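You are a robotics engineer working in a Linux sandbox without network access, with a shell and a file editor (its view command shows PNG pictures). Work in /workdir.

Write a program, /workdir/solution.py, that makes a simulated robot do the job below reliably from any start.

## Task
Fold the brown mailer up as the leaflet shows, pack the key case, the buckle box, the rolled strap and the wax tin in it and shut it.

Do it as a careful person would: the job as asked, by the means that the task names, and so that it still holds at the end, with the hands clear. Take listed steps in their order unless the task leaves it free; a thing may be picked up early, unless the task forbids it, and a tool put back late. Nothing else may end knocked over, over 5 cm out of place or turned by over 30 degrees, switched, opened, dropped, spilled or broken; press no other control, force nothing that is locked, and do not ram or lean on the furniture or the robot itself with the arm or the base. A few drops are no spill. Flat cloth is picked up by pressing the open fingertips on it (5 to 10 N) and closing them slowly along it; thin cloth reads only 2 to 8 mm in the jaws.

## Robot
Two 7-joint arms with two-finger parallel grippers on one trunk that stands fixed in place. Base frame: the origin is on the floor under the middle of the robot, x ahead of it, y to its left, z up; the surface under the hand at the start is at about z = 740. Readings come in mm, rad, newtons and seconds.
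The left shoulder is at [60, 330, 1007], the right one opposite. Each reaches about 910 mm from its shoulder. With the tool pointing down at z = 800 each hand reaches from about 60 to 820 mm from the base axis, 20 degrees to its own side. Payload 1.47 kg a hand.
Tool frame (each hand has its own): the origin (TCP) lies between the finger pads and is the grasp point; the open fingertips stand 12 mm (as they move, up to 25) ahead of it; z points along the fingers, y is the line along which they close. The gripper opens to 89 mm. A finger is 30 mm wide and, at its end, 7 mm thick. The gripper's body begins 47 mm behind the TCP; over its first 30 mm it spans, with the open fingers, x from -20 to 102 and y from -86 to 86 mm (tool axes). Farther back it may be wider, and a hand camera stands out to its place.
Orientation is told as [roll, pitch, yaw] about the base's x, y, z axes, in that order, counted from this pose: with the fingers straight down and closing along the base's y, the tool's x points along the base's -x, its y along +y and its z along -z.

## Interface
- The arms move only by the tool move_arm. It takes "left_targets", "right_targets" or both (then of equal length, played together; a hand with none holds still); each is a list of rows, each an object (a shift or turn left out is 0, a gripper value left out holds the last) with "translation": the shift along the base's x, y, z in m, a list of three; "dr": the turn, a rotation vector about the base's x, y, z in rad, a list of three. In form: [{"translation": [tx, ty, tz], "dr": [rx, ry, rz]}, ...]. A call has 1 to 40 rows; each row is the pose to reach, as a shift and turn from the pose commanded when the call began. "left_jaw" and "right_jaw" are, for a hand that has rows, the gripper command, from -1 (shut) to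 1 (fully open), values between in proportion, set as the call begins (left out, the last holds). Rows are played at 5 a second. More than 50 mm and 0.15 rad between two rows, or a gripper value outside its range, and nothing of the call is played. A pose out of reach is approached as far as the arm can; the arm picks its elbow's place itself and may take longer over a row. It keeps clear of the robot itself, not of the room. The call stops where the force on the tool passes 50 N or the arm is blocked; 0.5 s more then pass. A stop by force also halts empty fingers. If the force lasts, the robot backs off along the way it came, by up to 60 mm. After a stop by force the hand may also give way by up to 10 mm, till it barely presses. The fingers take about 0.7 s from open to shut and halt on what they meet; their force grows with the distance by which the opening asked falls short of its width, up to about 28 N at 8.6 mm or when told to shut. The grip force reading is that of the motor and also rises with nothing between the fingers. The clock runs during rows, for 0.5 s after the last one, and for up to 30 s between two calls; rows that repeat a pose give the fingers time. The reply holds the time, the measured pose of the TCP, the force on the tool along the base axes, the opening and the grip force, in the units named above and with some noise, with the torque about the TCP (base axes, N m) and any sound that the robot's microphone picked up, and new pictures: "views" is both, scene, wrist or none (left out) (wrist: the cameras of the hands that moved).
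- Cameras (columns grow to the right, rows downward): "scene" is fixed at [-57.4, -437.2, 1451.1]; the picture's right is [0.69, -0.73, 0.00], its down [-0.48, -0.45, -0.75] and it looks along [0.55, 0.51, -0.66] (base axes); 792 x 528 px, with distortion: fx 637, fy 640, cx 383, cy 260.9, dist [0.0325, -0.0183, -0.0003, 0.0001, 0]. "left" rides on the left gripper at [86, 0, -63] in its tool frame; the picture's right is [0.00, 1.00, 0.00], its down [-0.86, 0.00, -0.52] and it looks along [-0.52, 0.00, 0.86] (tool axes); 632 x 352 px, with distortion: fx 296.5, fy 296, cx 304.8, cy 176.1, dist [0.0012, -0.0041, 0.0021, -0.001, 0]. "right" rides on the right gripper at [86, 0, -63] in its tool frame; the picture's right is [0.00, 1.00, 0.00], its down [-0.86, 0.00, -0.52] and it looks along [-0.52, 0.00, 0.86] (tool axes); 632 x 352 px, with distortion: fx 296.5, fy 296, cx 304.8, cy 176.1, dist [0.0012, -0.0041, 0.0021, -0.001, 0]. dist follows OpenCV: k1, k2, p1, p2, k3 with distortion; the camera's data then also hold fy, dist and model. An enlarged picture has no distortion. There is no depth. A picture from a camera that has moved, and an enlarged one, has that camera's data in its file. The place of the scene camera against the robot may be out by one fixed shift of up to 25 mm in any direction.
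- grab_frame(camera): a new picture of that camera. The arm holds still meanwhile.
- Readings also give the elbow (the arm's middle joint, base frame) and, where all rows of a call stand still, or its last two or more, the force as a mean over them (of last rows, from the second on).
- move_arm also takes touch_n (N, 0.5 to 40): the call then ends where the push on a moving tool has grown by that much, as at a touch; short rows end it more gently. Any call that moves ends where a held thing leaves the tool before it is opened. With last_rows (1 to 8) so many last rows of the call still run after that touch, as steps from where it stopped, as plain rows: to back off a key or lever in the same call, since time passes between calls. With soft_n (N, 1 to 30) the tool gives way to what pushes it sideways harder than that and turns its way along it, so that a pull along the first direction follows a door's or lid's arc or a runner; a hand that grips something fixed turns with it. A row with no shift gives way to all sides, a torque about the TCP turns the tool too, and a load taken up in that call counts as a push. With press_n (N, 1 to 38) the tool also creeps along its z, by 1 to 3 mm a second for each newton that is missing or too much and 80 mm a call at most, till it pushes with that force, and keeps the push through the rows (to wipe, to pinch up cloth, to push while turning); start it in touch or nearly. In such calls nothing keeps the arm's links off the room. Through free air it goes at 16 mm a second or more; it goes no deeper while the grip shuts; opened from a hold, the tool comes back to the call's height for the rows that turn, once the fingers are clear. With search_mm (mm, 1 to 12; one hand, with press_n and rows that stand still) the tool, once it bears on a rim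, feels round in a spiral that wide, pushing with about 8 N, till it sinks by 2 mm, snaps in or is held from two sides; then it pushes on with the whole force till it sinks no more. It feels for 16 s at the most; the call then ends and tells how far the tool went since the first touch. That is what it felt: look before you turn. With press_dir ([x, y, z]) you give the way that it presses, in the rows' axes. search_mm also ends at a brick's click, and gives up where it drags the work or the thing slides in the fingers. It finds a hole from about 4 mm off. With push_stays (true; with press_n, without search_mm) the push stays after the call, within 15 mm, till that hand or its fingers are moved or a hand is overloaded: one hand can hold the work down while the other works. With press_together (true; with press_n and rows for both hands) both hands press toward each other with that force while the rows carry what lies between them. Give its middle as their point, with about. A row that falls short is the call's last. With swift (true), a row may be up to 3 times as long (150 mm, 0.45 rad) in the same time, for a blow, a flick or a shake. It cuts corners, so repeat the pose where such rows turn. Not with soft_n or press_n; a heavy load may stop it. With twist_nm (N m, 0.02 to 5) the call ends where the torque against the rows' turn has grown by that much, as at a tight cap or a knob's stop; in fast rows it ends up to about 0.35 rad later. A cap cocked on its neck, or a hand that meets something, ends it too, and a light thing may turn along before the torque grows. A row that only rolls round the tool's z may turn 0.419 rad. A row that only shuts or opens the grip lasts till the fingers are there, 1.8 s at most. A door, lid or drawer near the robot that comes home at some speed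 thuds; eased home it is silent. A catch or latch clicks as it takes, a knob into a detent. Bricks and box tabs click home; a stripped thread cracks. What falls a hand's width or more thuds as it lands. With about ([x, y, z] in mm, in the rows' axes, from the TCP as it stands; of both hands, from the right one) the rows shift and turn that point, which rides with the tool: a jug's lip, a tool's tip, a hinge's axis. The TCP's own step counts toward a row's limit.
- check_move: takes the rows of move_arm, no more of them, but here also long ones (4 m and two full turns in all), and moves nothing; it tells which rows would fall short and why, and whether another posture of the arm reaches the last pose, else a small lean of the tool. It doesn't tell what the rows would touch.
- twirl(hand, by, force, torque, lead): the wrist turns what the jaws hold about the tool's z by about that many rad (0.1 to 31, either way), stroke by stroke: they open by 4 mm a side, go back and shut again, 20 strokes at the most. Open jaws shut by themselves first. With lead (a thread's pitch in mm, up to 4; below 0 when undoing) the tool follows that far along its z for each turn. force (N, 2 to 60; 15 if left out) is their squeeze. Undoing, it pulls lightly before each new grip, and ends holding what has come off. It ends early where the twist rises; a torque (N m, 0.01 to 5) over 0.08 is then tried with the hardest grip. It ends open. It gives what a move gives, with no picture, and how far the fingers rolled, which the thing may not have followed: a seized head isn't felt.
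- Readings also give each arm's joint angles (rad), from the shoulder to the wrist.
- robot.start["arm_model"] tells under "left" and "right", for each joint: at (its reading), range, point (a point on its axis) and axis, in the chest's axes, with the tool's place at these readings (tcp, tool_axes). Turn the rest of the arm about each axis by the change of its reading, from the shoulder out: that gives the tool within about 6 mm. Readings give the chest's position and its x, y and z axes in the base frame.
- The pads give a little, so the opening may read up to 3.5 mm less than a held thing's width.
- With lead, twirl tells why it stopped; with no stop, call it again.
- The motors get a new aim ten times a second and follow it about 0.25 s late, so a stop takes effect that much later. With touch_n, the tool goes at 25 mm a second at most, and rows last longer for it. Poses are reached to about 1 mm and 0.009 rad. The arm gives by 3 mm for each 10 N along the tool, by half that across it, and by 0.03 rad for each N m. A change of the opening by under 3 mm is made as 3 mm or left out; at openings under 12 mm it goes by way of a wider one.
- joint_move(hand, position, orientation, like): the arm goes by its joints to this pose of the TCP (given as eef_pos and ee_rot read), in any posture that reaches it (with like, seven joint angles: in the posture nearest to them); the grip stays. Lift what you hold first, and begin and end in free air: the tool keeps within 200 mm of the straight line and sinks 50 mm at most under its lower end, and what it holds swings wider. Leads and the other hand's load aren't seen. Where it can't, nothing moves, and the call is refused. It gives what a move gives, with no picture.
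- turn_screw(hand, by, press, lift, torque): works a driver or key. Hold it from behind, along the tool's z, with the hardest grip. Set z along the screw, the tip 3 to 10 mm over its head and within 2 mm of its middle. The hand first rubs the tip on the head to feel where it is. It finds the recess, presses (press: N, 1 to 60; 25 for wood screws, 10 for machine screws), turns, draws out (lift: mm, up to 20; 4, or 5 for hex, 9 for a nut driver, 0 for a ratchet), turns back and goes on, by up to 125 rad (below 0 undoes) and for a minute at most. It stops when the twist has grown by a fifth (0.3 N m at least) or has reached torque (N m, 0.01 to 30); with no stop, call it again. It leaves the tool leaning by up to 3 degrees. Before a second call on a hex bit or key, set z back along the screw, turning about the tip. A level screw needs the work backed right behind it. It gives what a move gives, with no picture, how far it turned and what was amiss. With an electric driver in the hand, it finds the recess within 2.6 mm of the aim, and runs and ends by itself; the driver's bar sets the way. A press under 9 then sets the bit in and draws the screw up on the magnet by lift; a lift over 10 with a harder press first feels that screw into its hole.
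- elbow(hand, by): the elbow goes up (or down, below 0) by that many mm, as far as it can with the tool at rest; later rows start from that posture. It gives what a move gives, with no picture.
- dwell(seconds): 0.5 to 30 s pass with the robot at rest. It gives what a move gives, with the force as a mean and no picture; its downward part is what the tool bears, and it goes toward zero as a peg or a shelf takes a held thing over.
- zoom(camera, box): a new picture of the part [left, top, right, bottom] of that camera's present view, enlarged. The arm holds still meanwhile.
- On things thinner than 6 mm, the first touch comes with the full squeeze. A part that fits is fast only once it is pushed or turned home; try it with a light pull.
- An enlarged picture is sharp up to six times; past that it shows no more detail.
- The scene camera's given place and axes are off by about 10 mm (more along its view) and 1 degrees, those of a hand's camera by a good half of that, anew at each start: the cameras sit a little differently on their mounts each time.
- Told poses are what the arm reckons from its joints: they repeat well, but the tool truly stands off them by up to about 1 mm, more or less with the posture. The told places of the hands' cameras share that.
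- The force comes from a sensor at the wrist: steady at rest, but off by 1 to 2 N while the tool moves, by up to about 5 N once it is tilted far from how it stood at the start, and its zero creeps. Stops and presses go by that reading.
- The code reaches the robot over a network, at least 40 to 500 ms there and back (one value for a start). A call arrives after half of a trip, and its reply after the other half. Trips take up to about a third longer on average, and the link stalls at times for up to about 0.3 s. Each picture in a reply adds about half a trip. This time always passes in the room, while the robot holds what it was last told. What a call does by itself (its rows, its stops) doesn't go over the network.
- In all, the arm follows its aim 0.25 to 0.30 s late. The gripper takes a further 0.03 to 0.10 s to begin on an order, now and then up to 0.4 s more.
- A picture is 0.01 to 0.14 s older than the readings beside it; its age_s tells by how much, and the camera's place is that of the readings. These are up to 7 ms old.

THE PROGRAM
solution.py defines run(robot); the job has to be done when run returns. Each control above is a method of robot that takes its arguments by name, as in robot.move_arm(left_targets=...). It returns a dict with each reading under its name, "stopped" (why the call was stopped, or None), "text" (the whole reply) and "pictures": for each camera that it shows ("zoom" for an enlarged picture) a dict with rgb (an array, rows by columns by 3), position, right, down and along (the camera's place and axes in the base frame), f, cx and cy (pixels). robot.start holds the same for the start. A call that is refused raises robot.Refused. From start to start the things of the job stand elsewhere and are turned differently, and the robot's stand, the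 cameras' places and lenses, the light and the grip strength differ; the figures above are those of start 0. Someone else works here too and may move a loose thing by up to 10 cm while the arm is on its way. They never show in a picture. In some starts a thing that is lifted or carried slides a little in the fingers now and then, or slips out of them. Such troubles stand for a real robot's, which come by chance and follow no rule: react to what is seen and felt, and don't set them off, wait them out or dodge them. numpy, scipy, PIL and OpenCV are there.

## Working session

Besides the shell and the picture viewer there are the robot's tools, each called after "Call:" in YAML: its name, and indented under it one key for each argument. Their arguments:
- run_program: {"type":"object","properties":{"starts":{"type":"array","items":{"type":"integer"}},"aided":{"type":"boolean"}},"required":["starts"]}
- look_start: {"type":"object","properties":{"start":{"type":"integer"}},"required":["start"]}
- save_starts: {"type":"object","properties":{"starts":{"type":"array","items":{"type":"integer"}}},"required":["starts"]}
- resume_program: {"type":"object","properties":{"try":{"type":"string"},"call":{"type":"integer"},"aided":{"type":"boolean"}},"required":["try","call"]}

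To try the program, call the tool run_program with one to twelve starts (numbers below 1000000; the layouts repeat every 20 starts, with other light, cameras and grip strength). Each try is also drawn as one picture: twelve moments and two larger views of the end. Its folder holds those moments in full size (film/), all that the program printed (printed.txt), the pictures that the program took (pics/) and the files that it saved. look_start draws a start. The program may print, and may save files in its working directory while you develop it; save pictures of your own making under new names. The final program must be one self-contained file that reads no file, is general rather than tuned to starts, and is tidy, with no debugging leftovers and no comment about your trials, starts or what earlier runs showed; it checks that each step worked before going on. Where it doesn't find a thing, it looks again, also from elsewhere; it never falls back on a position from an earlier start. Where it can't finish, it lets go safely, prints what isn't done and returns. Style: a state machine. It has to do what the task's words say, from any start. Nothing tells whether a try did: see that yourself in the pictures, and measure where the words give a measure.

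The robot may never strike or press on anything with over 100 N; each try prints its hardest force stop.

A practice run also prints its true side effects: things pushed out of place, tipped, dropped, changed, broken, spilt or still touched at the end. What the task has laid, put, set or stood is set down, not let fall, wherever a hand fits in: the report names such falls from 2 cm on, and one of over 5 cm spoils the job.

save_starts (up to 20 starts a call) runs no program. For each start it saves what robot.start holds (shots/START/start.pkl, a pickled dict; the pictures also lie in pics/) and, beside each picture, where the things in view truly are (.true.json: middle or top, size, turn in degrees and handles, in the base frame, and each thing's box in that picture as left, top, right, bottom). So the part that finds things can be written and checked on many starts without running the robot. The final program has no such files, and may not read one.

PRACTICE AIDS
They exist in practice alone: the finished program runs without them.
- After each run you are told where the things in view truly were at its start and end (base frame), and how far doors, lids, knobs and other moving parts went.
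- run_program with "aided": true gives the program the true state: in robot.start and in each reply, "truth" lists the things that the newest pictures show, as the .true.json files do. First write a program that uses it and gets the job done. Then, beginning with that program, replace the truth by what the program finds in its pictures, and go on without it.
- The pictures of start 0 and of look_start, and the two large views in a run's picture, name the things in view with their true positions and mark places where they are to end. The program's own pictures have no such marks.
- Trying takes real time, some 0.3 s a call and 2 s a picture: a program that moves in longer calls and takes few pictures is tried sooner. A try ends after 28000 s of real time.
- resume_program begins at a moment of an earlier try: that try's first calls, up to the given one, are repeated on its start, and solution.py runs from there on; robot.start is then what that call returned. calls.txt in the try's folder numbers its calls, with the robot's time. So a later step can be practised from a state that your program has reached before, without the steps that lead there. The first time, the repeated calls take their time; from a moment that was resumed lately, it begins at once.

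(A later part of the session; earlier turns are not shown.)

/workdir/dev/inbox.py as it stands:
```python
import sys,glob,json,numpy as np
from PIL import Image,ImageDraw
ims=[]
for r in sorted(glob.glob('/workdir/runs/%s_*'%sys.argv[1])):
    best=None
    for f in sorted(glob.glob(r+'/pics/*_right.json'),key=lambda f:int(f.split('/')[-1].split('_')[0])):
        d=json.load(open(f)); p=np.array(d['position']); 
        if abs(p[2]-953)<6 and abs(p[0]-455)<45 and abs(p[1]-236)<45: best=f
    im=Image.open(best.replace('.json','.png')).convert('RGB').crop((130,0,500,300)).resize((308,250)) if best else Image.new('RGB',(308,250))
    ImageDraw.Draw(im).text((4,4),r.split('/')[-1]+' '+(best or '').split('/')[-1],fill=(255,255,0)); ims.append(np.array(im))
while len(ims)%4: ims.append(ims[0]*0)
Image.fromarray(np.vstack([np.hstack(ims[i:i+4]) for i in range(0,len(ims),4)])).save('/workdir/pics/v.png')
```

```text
truly, parts that move: brown mailer back wall turns from 90 (shut) to 0 (open) degrees: -0 at the start, -0 to 99.7 on the way, 91.2 at the end; brown mailer right back ear turns from 90 (shut) to 0 (open) degrees: 0 at the start, -0.8 to 138.8 on the way, 89.6 at the end; brown mailer right outer wall turns from 90 (shut) to 0 (open) degrees: 0 at the start, 0 to 90.4 on the way, 89.6 at the end; brown mailer lid turns from 90 (shut) to 0 (open) degrees: 0 at the start, -17.8 to 90.9 on the way, 90.9 at the end; brown mailer right wall top turns from 90 (shut) to 0 (open) degrees: 0 at the start, -0.7 to 100.2 on the way, 93.1 at the end; brown mailer right lid wing turns from 90 (shut) to 0 (open) degrees: 0 at the start, -0.3 to 100.3 on the way, 89 at the end; brown mailer front wall turns from 90 (shut) to 0 (open) degrees: 0 at the start, 0 to 150.9 on the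 way, 89.2 at the end; brown mailer left back ear turns from 90 (shut) to 0 (open) degrees: 0 at the start, -0.8 to 139.4 on the way, 89.6 at the end

start 804470: the program ran to its end; ended at 1206 s after 554 calls; force stops 0; side effects: none; picture: runs/117_start804470/film.png
truly, at the start (base frame, mm): brown mailer middle [382.0, 216.0, 741.0], turned -94.0 degrees; key case middle [482.0, -222.0, 758.0], turned 96.0 degrees; brown mailer inside top [386.0, 216.0, 743.0], turned -94.0 degrees; buckle box middle [574.0, -214.0, 759.0], turned 96.0 degrees; rolled strap middle [563.0, -118.0, 759.0], turned 96.0 degrees; wax tin middle [471.0, -122.0, 758.0], turned 96.0 degrees; brown mailer right back ear middle [467.0, 81.0, 741.0], turned to 0.0 degrees (shut 90.0, open 0.0); spares board middle [529.0, -174.0, 744.0], turned 96.0 degrees; brown mailer back wall middle [477.0, 210.0, 741.0], turned to -0.0 degrees (shut 90.0, open 0.0); brown mailer right outer wall middle [373.0, 81.0, 741.0], turned to 0.0 degrees (shut 90.0, open 0.0); brown mailer right wall top middle [371.0, 46.0, 741.0], turned to 0.0 degrees (shut 90.0, open 0.0); brown mailer right lid wing middle [565.0, 88.0, 741.0], turned to 0.0 degrees (shut 90.0, open 0.0); brown mailer right inner wall middle [369.0, 12.0, 741.0], turned to 0.0 degrees (shut 90.0, open 0.0); brown mailer lid middle [571.0, 204.0, 741.0], turned to 0.0 degrees (shut 90.0, open 0.0); brown mailer right front ear middle [279.0, 94.0, 741.0], turned to -0.0 degrees (shut 90.0, open 0.0); brown mailer front wall middle [287.0, 222.0, 741.0], turned to 0.0 degrees (shut 90.0, open 0.0)
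truly, at the end (base frame, mm): brown mailer right wall top middle [531.0, 54.0, 805.0], turned to 88.9 degrees (shut 90.0, open 0.0); brown mailer left wall top middle [455.0, 239.0, 805.0], turned to 88.6 degrees (shut 90.0, open 0.0); brown mailer right lid wing middle [528.0, 61.0, 779.0], turned to 89.0 degrees (shut 90.0, open 0.0); brown mailer left lid wing middle [458.0, 232.0, 779.0], turned to 89.0 degrees (shut 90.0, open 0.0); brown mailer right outer wall middle [533.0, 51.0, 773.0], turned to 89.6 degrees (shut 90.0, open 0.0); brown mailer left outer wall middle [454.0, 242.0, 773.0], turned to 89.6 degrees (shut 90.0, open 0.0); brown mailer right inner wall middle [530.0, 58.0, 774.0], turned to 90.5 degrees (shut 90.0, open 0.0); brown mailer left inner wall middle [456.0, 236.0, 774.0], turned to 90.7 degrees (shut 90.0, open 0.0); brown mailer lid middle [493.0, 147.0, 802.0], turned to 90.9 degrees (shut 90.0, open 0.0); spares board middle [529.0, -174.0, 744.0], turned 96.0 degrees; brown mailer front wall middle [433.0, 122.0, 773.0], turned to 89.1 degrees (shut 90.0, open 0.0); brown mailer tuck flap middle [436.0, 123.0, 772.0], turned to 88.7 degrees (shut 90.0, open 0.0); brown mailer back wall middle [552.0, 171.0, 773.0], turned to 91.2 degrees (shut 90.0, open 0.0); mailer leaflet middle [849.0, 174.0, 873.0], turned -77.0 degrees
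truly, parts that move: brown mailer right back ear turns from 90 (shut) to 0 (open) degrees: 0 at the start, -0.2 to 138 on the way, 89.6 at the end; brown mailer back wall turns from 90 (shut) to 0 (open) degrees: -0 at the start, -0 to 98.6 on the way, 91.2 at the end; brown mailer right outer wall turns from 90 (shut) to 0 (open) degrees: 0 at the start, 0 to 90.4 on the way, 89.6 at the end; brown mailer right wall top turns from 90 (shut) to 0 (open) degrees: 0 at the start, -0.7 to 98.5 on the way, 88.9 at the end; brown mailer right lid wing turns from 90 (shut) to 0 (open) degrees: 0 at the start, -0.1 to 100.2 on the way, 89 at the end; brown mailer right inner wall turns from 90 (shut) to 0 (open) degrees: 0 at the start, -0.2 to 107.8 on the way, 90.5 at the end; brown mailer lid turns from 90 (shut) to 0 (open) degrees: 0 at the start, -17.4 to 90.9 on the way, 90.9 at the end; brown mailer right front ear turns from 90 (shut) to 0 (open) degrees: -0 at the start, -36.6 to 139.6 on the way, 89.6 at the end

start 15514: the program ran to its end; ended at 1137 s after 552 calls; force stops 0; side effects: none; picture: runs/117_start15514/film.png
truly, at the start (base frame, mm): brown mailer middle [410.0, 285.0, 741.0], turned -60.0 degrees; key case middle [557.0, -175.0, 758.0], turned -166.0 degrees; brown mailer inside top [413.0, 287.0, 743.0], turned -60.0 degrees; buckle box middle [536.0, -86.0, 759.0], turned -166.0 degrees; rolled strap middle [442.0, -110.0, 759.0], turned -166.0 degrees; wax tin middle [459.0, -200.0, 758.0], turned -166.0 degrees; spares board middle [502.0, -136.0, 744.0], turned -166.0 degrees; brown mailer front wall middle [327.0, 237.0, 741.0], turned to 0.0 degrees (shut 90.0, open 0.0); brown mailer right outer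 wall middle [477.0, 168.0, 741.0], turned to 0.0 degrees (shut 90.0, open 0.0); brown mailer right front ear middle [393.0, 126.0, 741.0], turned to -0.0 degrees (shut 90.0, open 0.0); brown mailer back wall middle [493.0, 333.0, 741.0], turned to -0.0 degrees (shut 90.0, open 0.0); brown mailer right wall top middle [495.0, 138.0, 741.0], turned to 0.0 degrees (shut 90.0, open 0.0); brown mailer right back ear middle [556.0, 221.0, 741.0], turned to 0.0 degrees (shut 90.0, open 0.0); brown mailer left outer wall middle [342.0, 402.0, 741.0], turned to 0.0 degrees (shut 90.0, open 0.0); brown mailer left front ear middle [264.0, 349.0, 741.0], turned to -0.0 degrees (shut 90.0, open 0.0); brown mailer right inner wall middle [512.0, 108.0, 741.0], turned to 0.0 degrees (shut 90.0, open 0.0)
truly, at the end (base frame, mm): brown mailer right wall top middle [528.0, 55.0, 804.0], turned to 91.0 degrees (shut 90.0, open 0.0); brown mailer left wall top middle [450.0, 240.0, 804.0], turned to 91.4 degrees (shut 90.0, open 0.0); brown mailer right lid wing middle [525.0, 62.0, 779.0], turned to 89.0 degrees (shut 90.0, open 0.0); brown mailer left lid wing middle [453.0, 233.0, 779.0], turned to 89.0 degrees (shut 90.0, open 0.0); brown mailer right outer wall middle [529.0, 52.0, 773.0], turned to 89.6 degrees (shut 90.0, open 0.0); brown mailer left outer wall middle [449.0, 243.0, 773.0], turned to 89.6 degrees (shut 90.0, open 0.0); brown mailer right inner wall middle [527.0, 59.0, 773.0], turned to 88.3 degrees (shut 90.0, open 0.0); brown mailer left inner wall middle [452.0, 236.0, 773.0], turned to 88.0 degrees (shut 90.0, open 0.0); brown mailer lid middle [490.0, 148.0, 802.0], turned to 90.8 degrees (shut 90.0, open 0.0); spares board middle [502.0, -135.0, 744.0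], turned -166.0 degrees; brown mailer front wall middle [430.0, 123.0, 773.0], turned to 89.2 degrees (shut 90.0, open 0.0); brown mailer tuck flap middle [433.0, 124.0, 772.0], turned to 88.8 degrees (shut 90.0, open 0.0); brown mailer back wall middle [548.0, 172.0, 773.0], turned to 91.2 degrees (shut 90.0, open 0.0)
truly, parts that move: brown mailer front wall turns from 90 (shut) to 0 (open) degrees: 0 at the start, 0 to 150.1 on the way, 89.2 at the end; brown mailer right outer wall turns from 90 (shut) to 0 (open) degrees: 0 at the start, 0 to 90.4 on the way, 89.6 at the end; brown mailer right front ear turns from 90 (shut) to 0 (open) degrees: -0 at the start, -35.3 to 139 on the way, 89.6 at the end; brown mailer back wall turns from 90 (shut) to 0 (open) degrees: -0 at the start, -0 to 101.3 on the way, 91.2 at the end; brown mailer right wall top turns from 90 (shut) to 0 (open) degrees: 0 at the start, -0.7 to 98.4 on the way, 91 at the end; brown mailer right back ear turns from 90 (shut) to 0 (open) degrees: 0 at the start, -1.5 to 139.2 on the way, 89.6 at the end; brown mailer left outer wall turns from 90 (shut) to 0 (open) degrees: 0 at the start, -0.2 to 91.7 on the way, 89.6 at the end; brown mailer left front ear turns from 90 (shut) to 0 (open) degrees: -0 at the start, -35.3 to 141.8 on the way, 89.6 at the end

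start 420036: the program ran to its end; ended at 1252 s after 578 calls; force stops 0; side effects: none; picture: runs/117_start420036/film.png
truly, at the start (base frame, mm): brown mailer middle [445.0, 118.0, 741.0], turned -111.0 degrees; key case middle [446.0, -235.0, 758.0], turned -85.0 degrees; brown mailer inside top [449.0, 116.0, 743.0], turned -111.0 degrees; buckle box middle [354.0, -242.0, 759.0], turned -85.0 degrees; rolled strap middle [364.0, -339.0, 759.0], turned -85.0 degrees; wax tin middle [456.0, -336.0, 758.0], turned -85.0 degrees; brown mailer back wall middle [534.0, 84.0, 741.0], turned to -0.0 degrees (shut 90.0, open 0.0); brown mailer right outer wall middle [397.0, -9.0, 741.0], turned to 0.0 degrees (shut 90.0, open 0.0); brown mailer front wall middle [356.0, 151.0, 741.0], turned to 0.0 degrees (shut 90.0, open 0.0); spares board middle [398.0, -283.0, 744.0], turned -85.0 degrees; brown mailer right back ear middle [488.0, -36.0, 741.0], turned to 0.0 degrees (shut 90.0, open 0.0); brown mailer right wall top middle [385.0, -41.0, 741.0], turned to 0.0 degrees (shut 90.0, open 0.0); brown mailer right front ear middle [311.0, 31.0, 741.0], turned to -0.0 degrees (shut 90.0, open 0.0); brown mailer left outer wall middle [492.0, 244.0, 741.0], turned to 0.0 degrees (shut 90.0, open 0.0); brown mailer left back ear middle [578.0, 205.0, 741.0], turned to 0.0 degrees (shut 90.0, open 0.0); brown mailer lid middle [622.0, 51.0, 741.0], turned to 0.0 degrees (shut 90.0, open 0.0)
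truly, at the end (base frame, mm): brown mailer right wall top middle [534.0, 54.0, 805.0], turned to 89.4 degrees (shut 90.0, open 0.0); brown mailer left wall top middle [453.0, 238.0, 804.0], turned to 92.2 degrees (shut 90.0, open 0.0); brown mailer right lid wing middle [530.0, 62.0, 779.0], turned to 89.0 degrees (shut 90.0, open 0.0); brown mailer left lid wing middle [456.0, 231.0, 779.0], turned to 89.0 degrees (shut 90.0, open 0.0); brown mailer right outer wall middle [535.0, 51.0, 773.0], turned to 89.6 degrees (shut 90.0, open 0.0); brown mailer left outer wall middle [451.0, 241.0, 773.0], turned to 89.6 degrees (shut 90.0, open 0.0); brown mailer right inner wall middle [532.0, 58.0, 774.0], turned to 89.9 degrees (shut 90.0, open 0.0); brown mailer left inner wall middle [454.0, 234.0, 773.0], turned to 87.1 degrees (shut 90.0, open 0.0); brown mailer lid middle [493.0, 146.0, 802.0], turned to 90.9 degrees (shut 90.0, open 0.0); brown mailer front wall middle [434.0, 120.0, 773.0], turned to 89.1 degrees (shut 90.0, open 0.0); brown mailer tuck flap middle [437.0, 121.0, 772.0], turned to 88.7 degrees (shut 90.0, open 0.0); brown mailer back wall middle [551.0, 172.0, 773.0], turned to 91.2 degrees (shut 90.0, open 0.0); spares board middle [403.0, -276.0, 744.0], turned -85.0 degrees
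truly, parts that move: brown mailer back wall turns from 90 (shut) to 0 (open) degrees: -0 at the start, -0 to 100.2 on the way, 91.2 at the end; brown mailer right outer wall turns from 90 (shut) to 0 (open) degrees: 0 at the start, 0 to 90.4 on the way, 89.6 at the end; brown mailer front wall turns from 90 (shut) to 0 (open) degrees: 0 at the start, 0 to 152.5 on the way, 89.1 at the end; brown mailer right back ear turns from 90 (shut) to 0 (open) degrees: 0 at the start, -1 to 138.5 on the way, 89.6 at the end; brown mailer right wall top turns from 90 (shut) to 0 (open) degrees: 0 at the start, -0.7 to 99.7 on the way, 89.4 at the end; brown mailer right front ear turns from 90 (shut) to 0 (open) degrees: -0 at the start, -44.4 to 139.8 on the way, 89.6 at the end; brown mailer left outer wall turns from 90 (shut) to 0 (open) degrees: 0 at the start, -0.2 to 91.6 on the way, 89.6 at the end; brown mailer left back ear turns from 90 (shut) to 0 (open) degrees: 0 at the start, -1 to 140.1 on the way, 89.6 at the end
pack the rolled strap: the rolled strap slipped out
```

```bash
cd /workdir && python3 dev/inbox.py 117 && for d in runs/117_start*; do echo "$d: $(cat $d/printed.txt | tr '\n' '|')"; done
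```

```text
runs/117_start15514: 
runs/117_start220: 
runs/117_start221: 
runs/117_start222: 
runs/117_start223: lift the right side: the finger slipped off the edge|
runs/117_start225: 
runs/117_start227: lift the right side: the finger slipped off the edge|
runs/117_start228: 
runs/117_start233: 
runs/117_start420036: pack the rolled strap: the rolled strap slipped out|
runs/117_start61252: 
runs/117_start804470: 
```

View /workdir/pics/v.png

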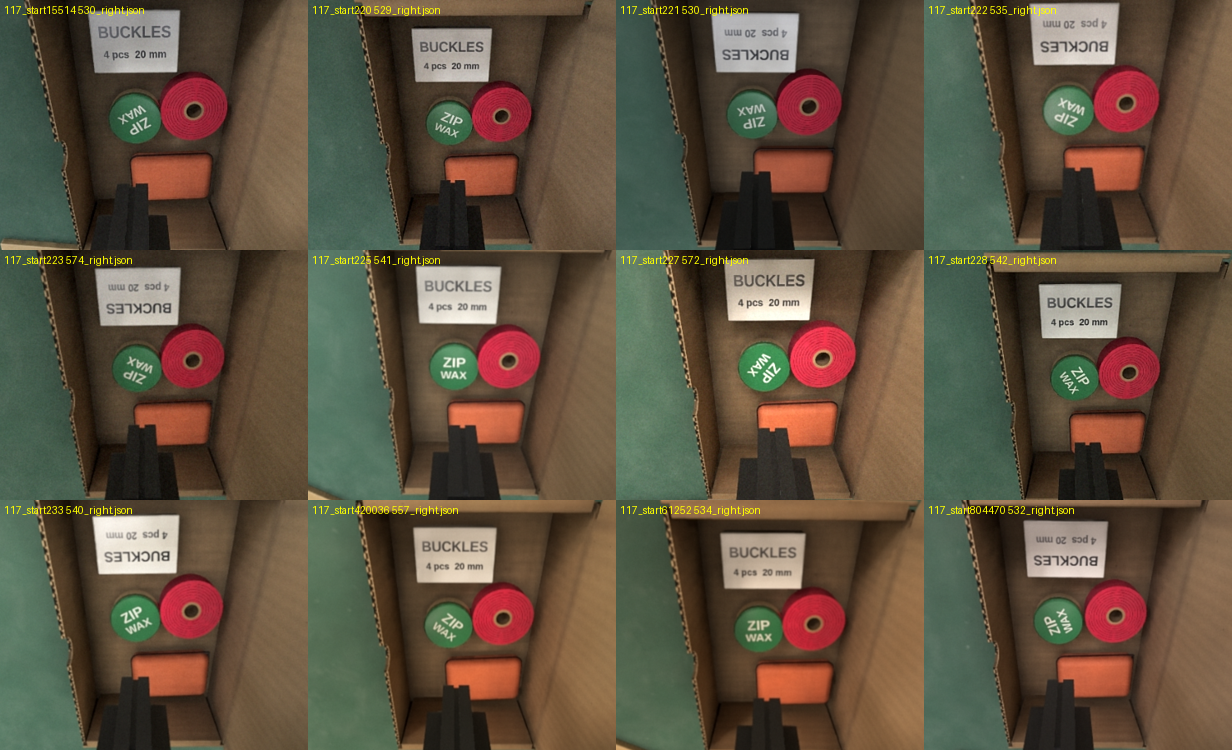

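View /workdir/runs/117_start420036/film.png

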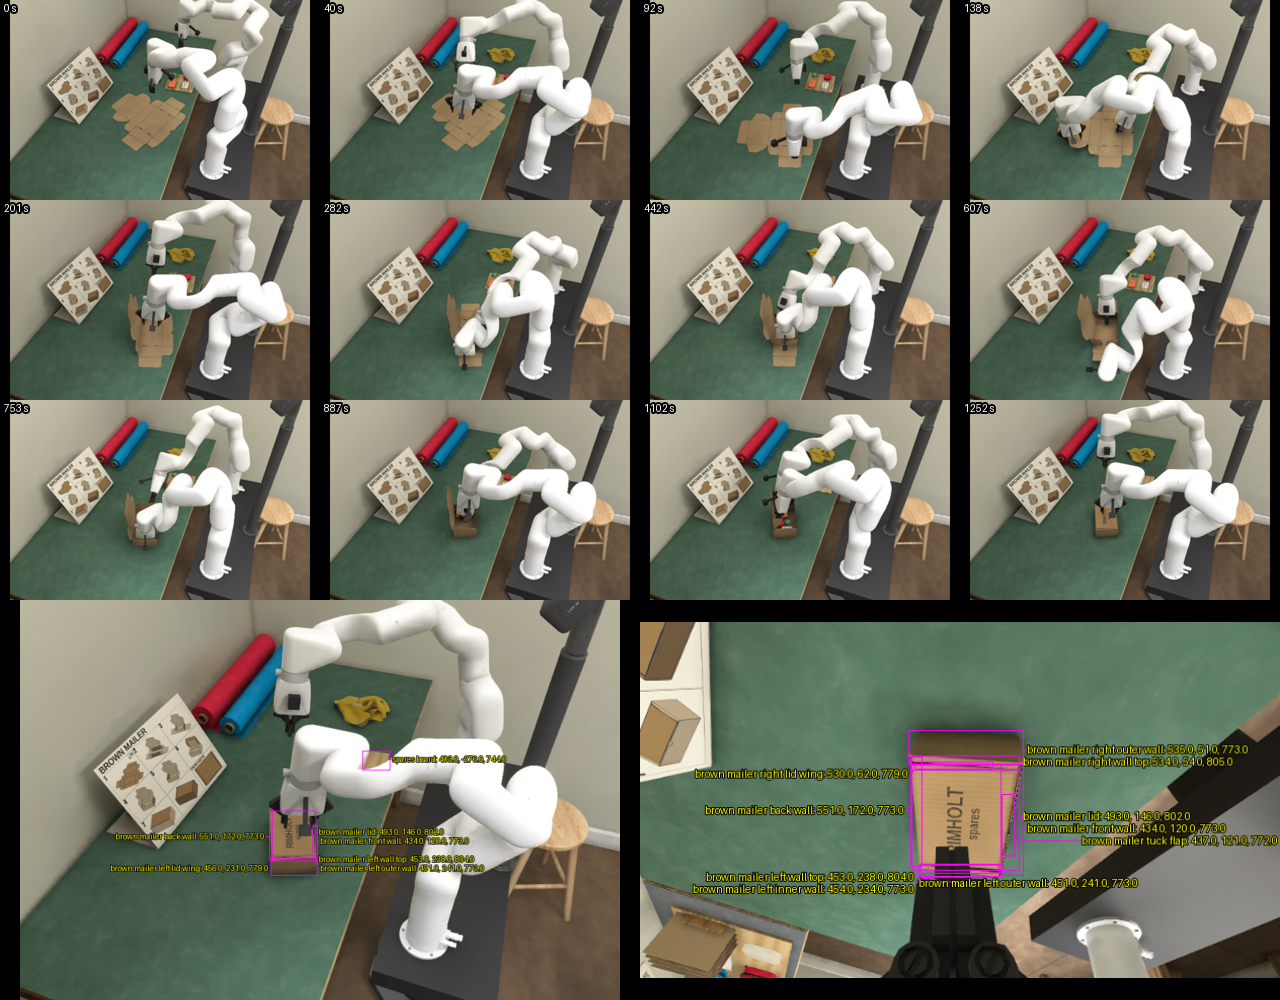

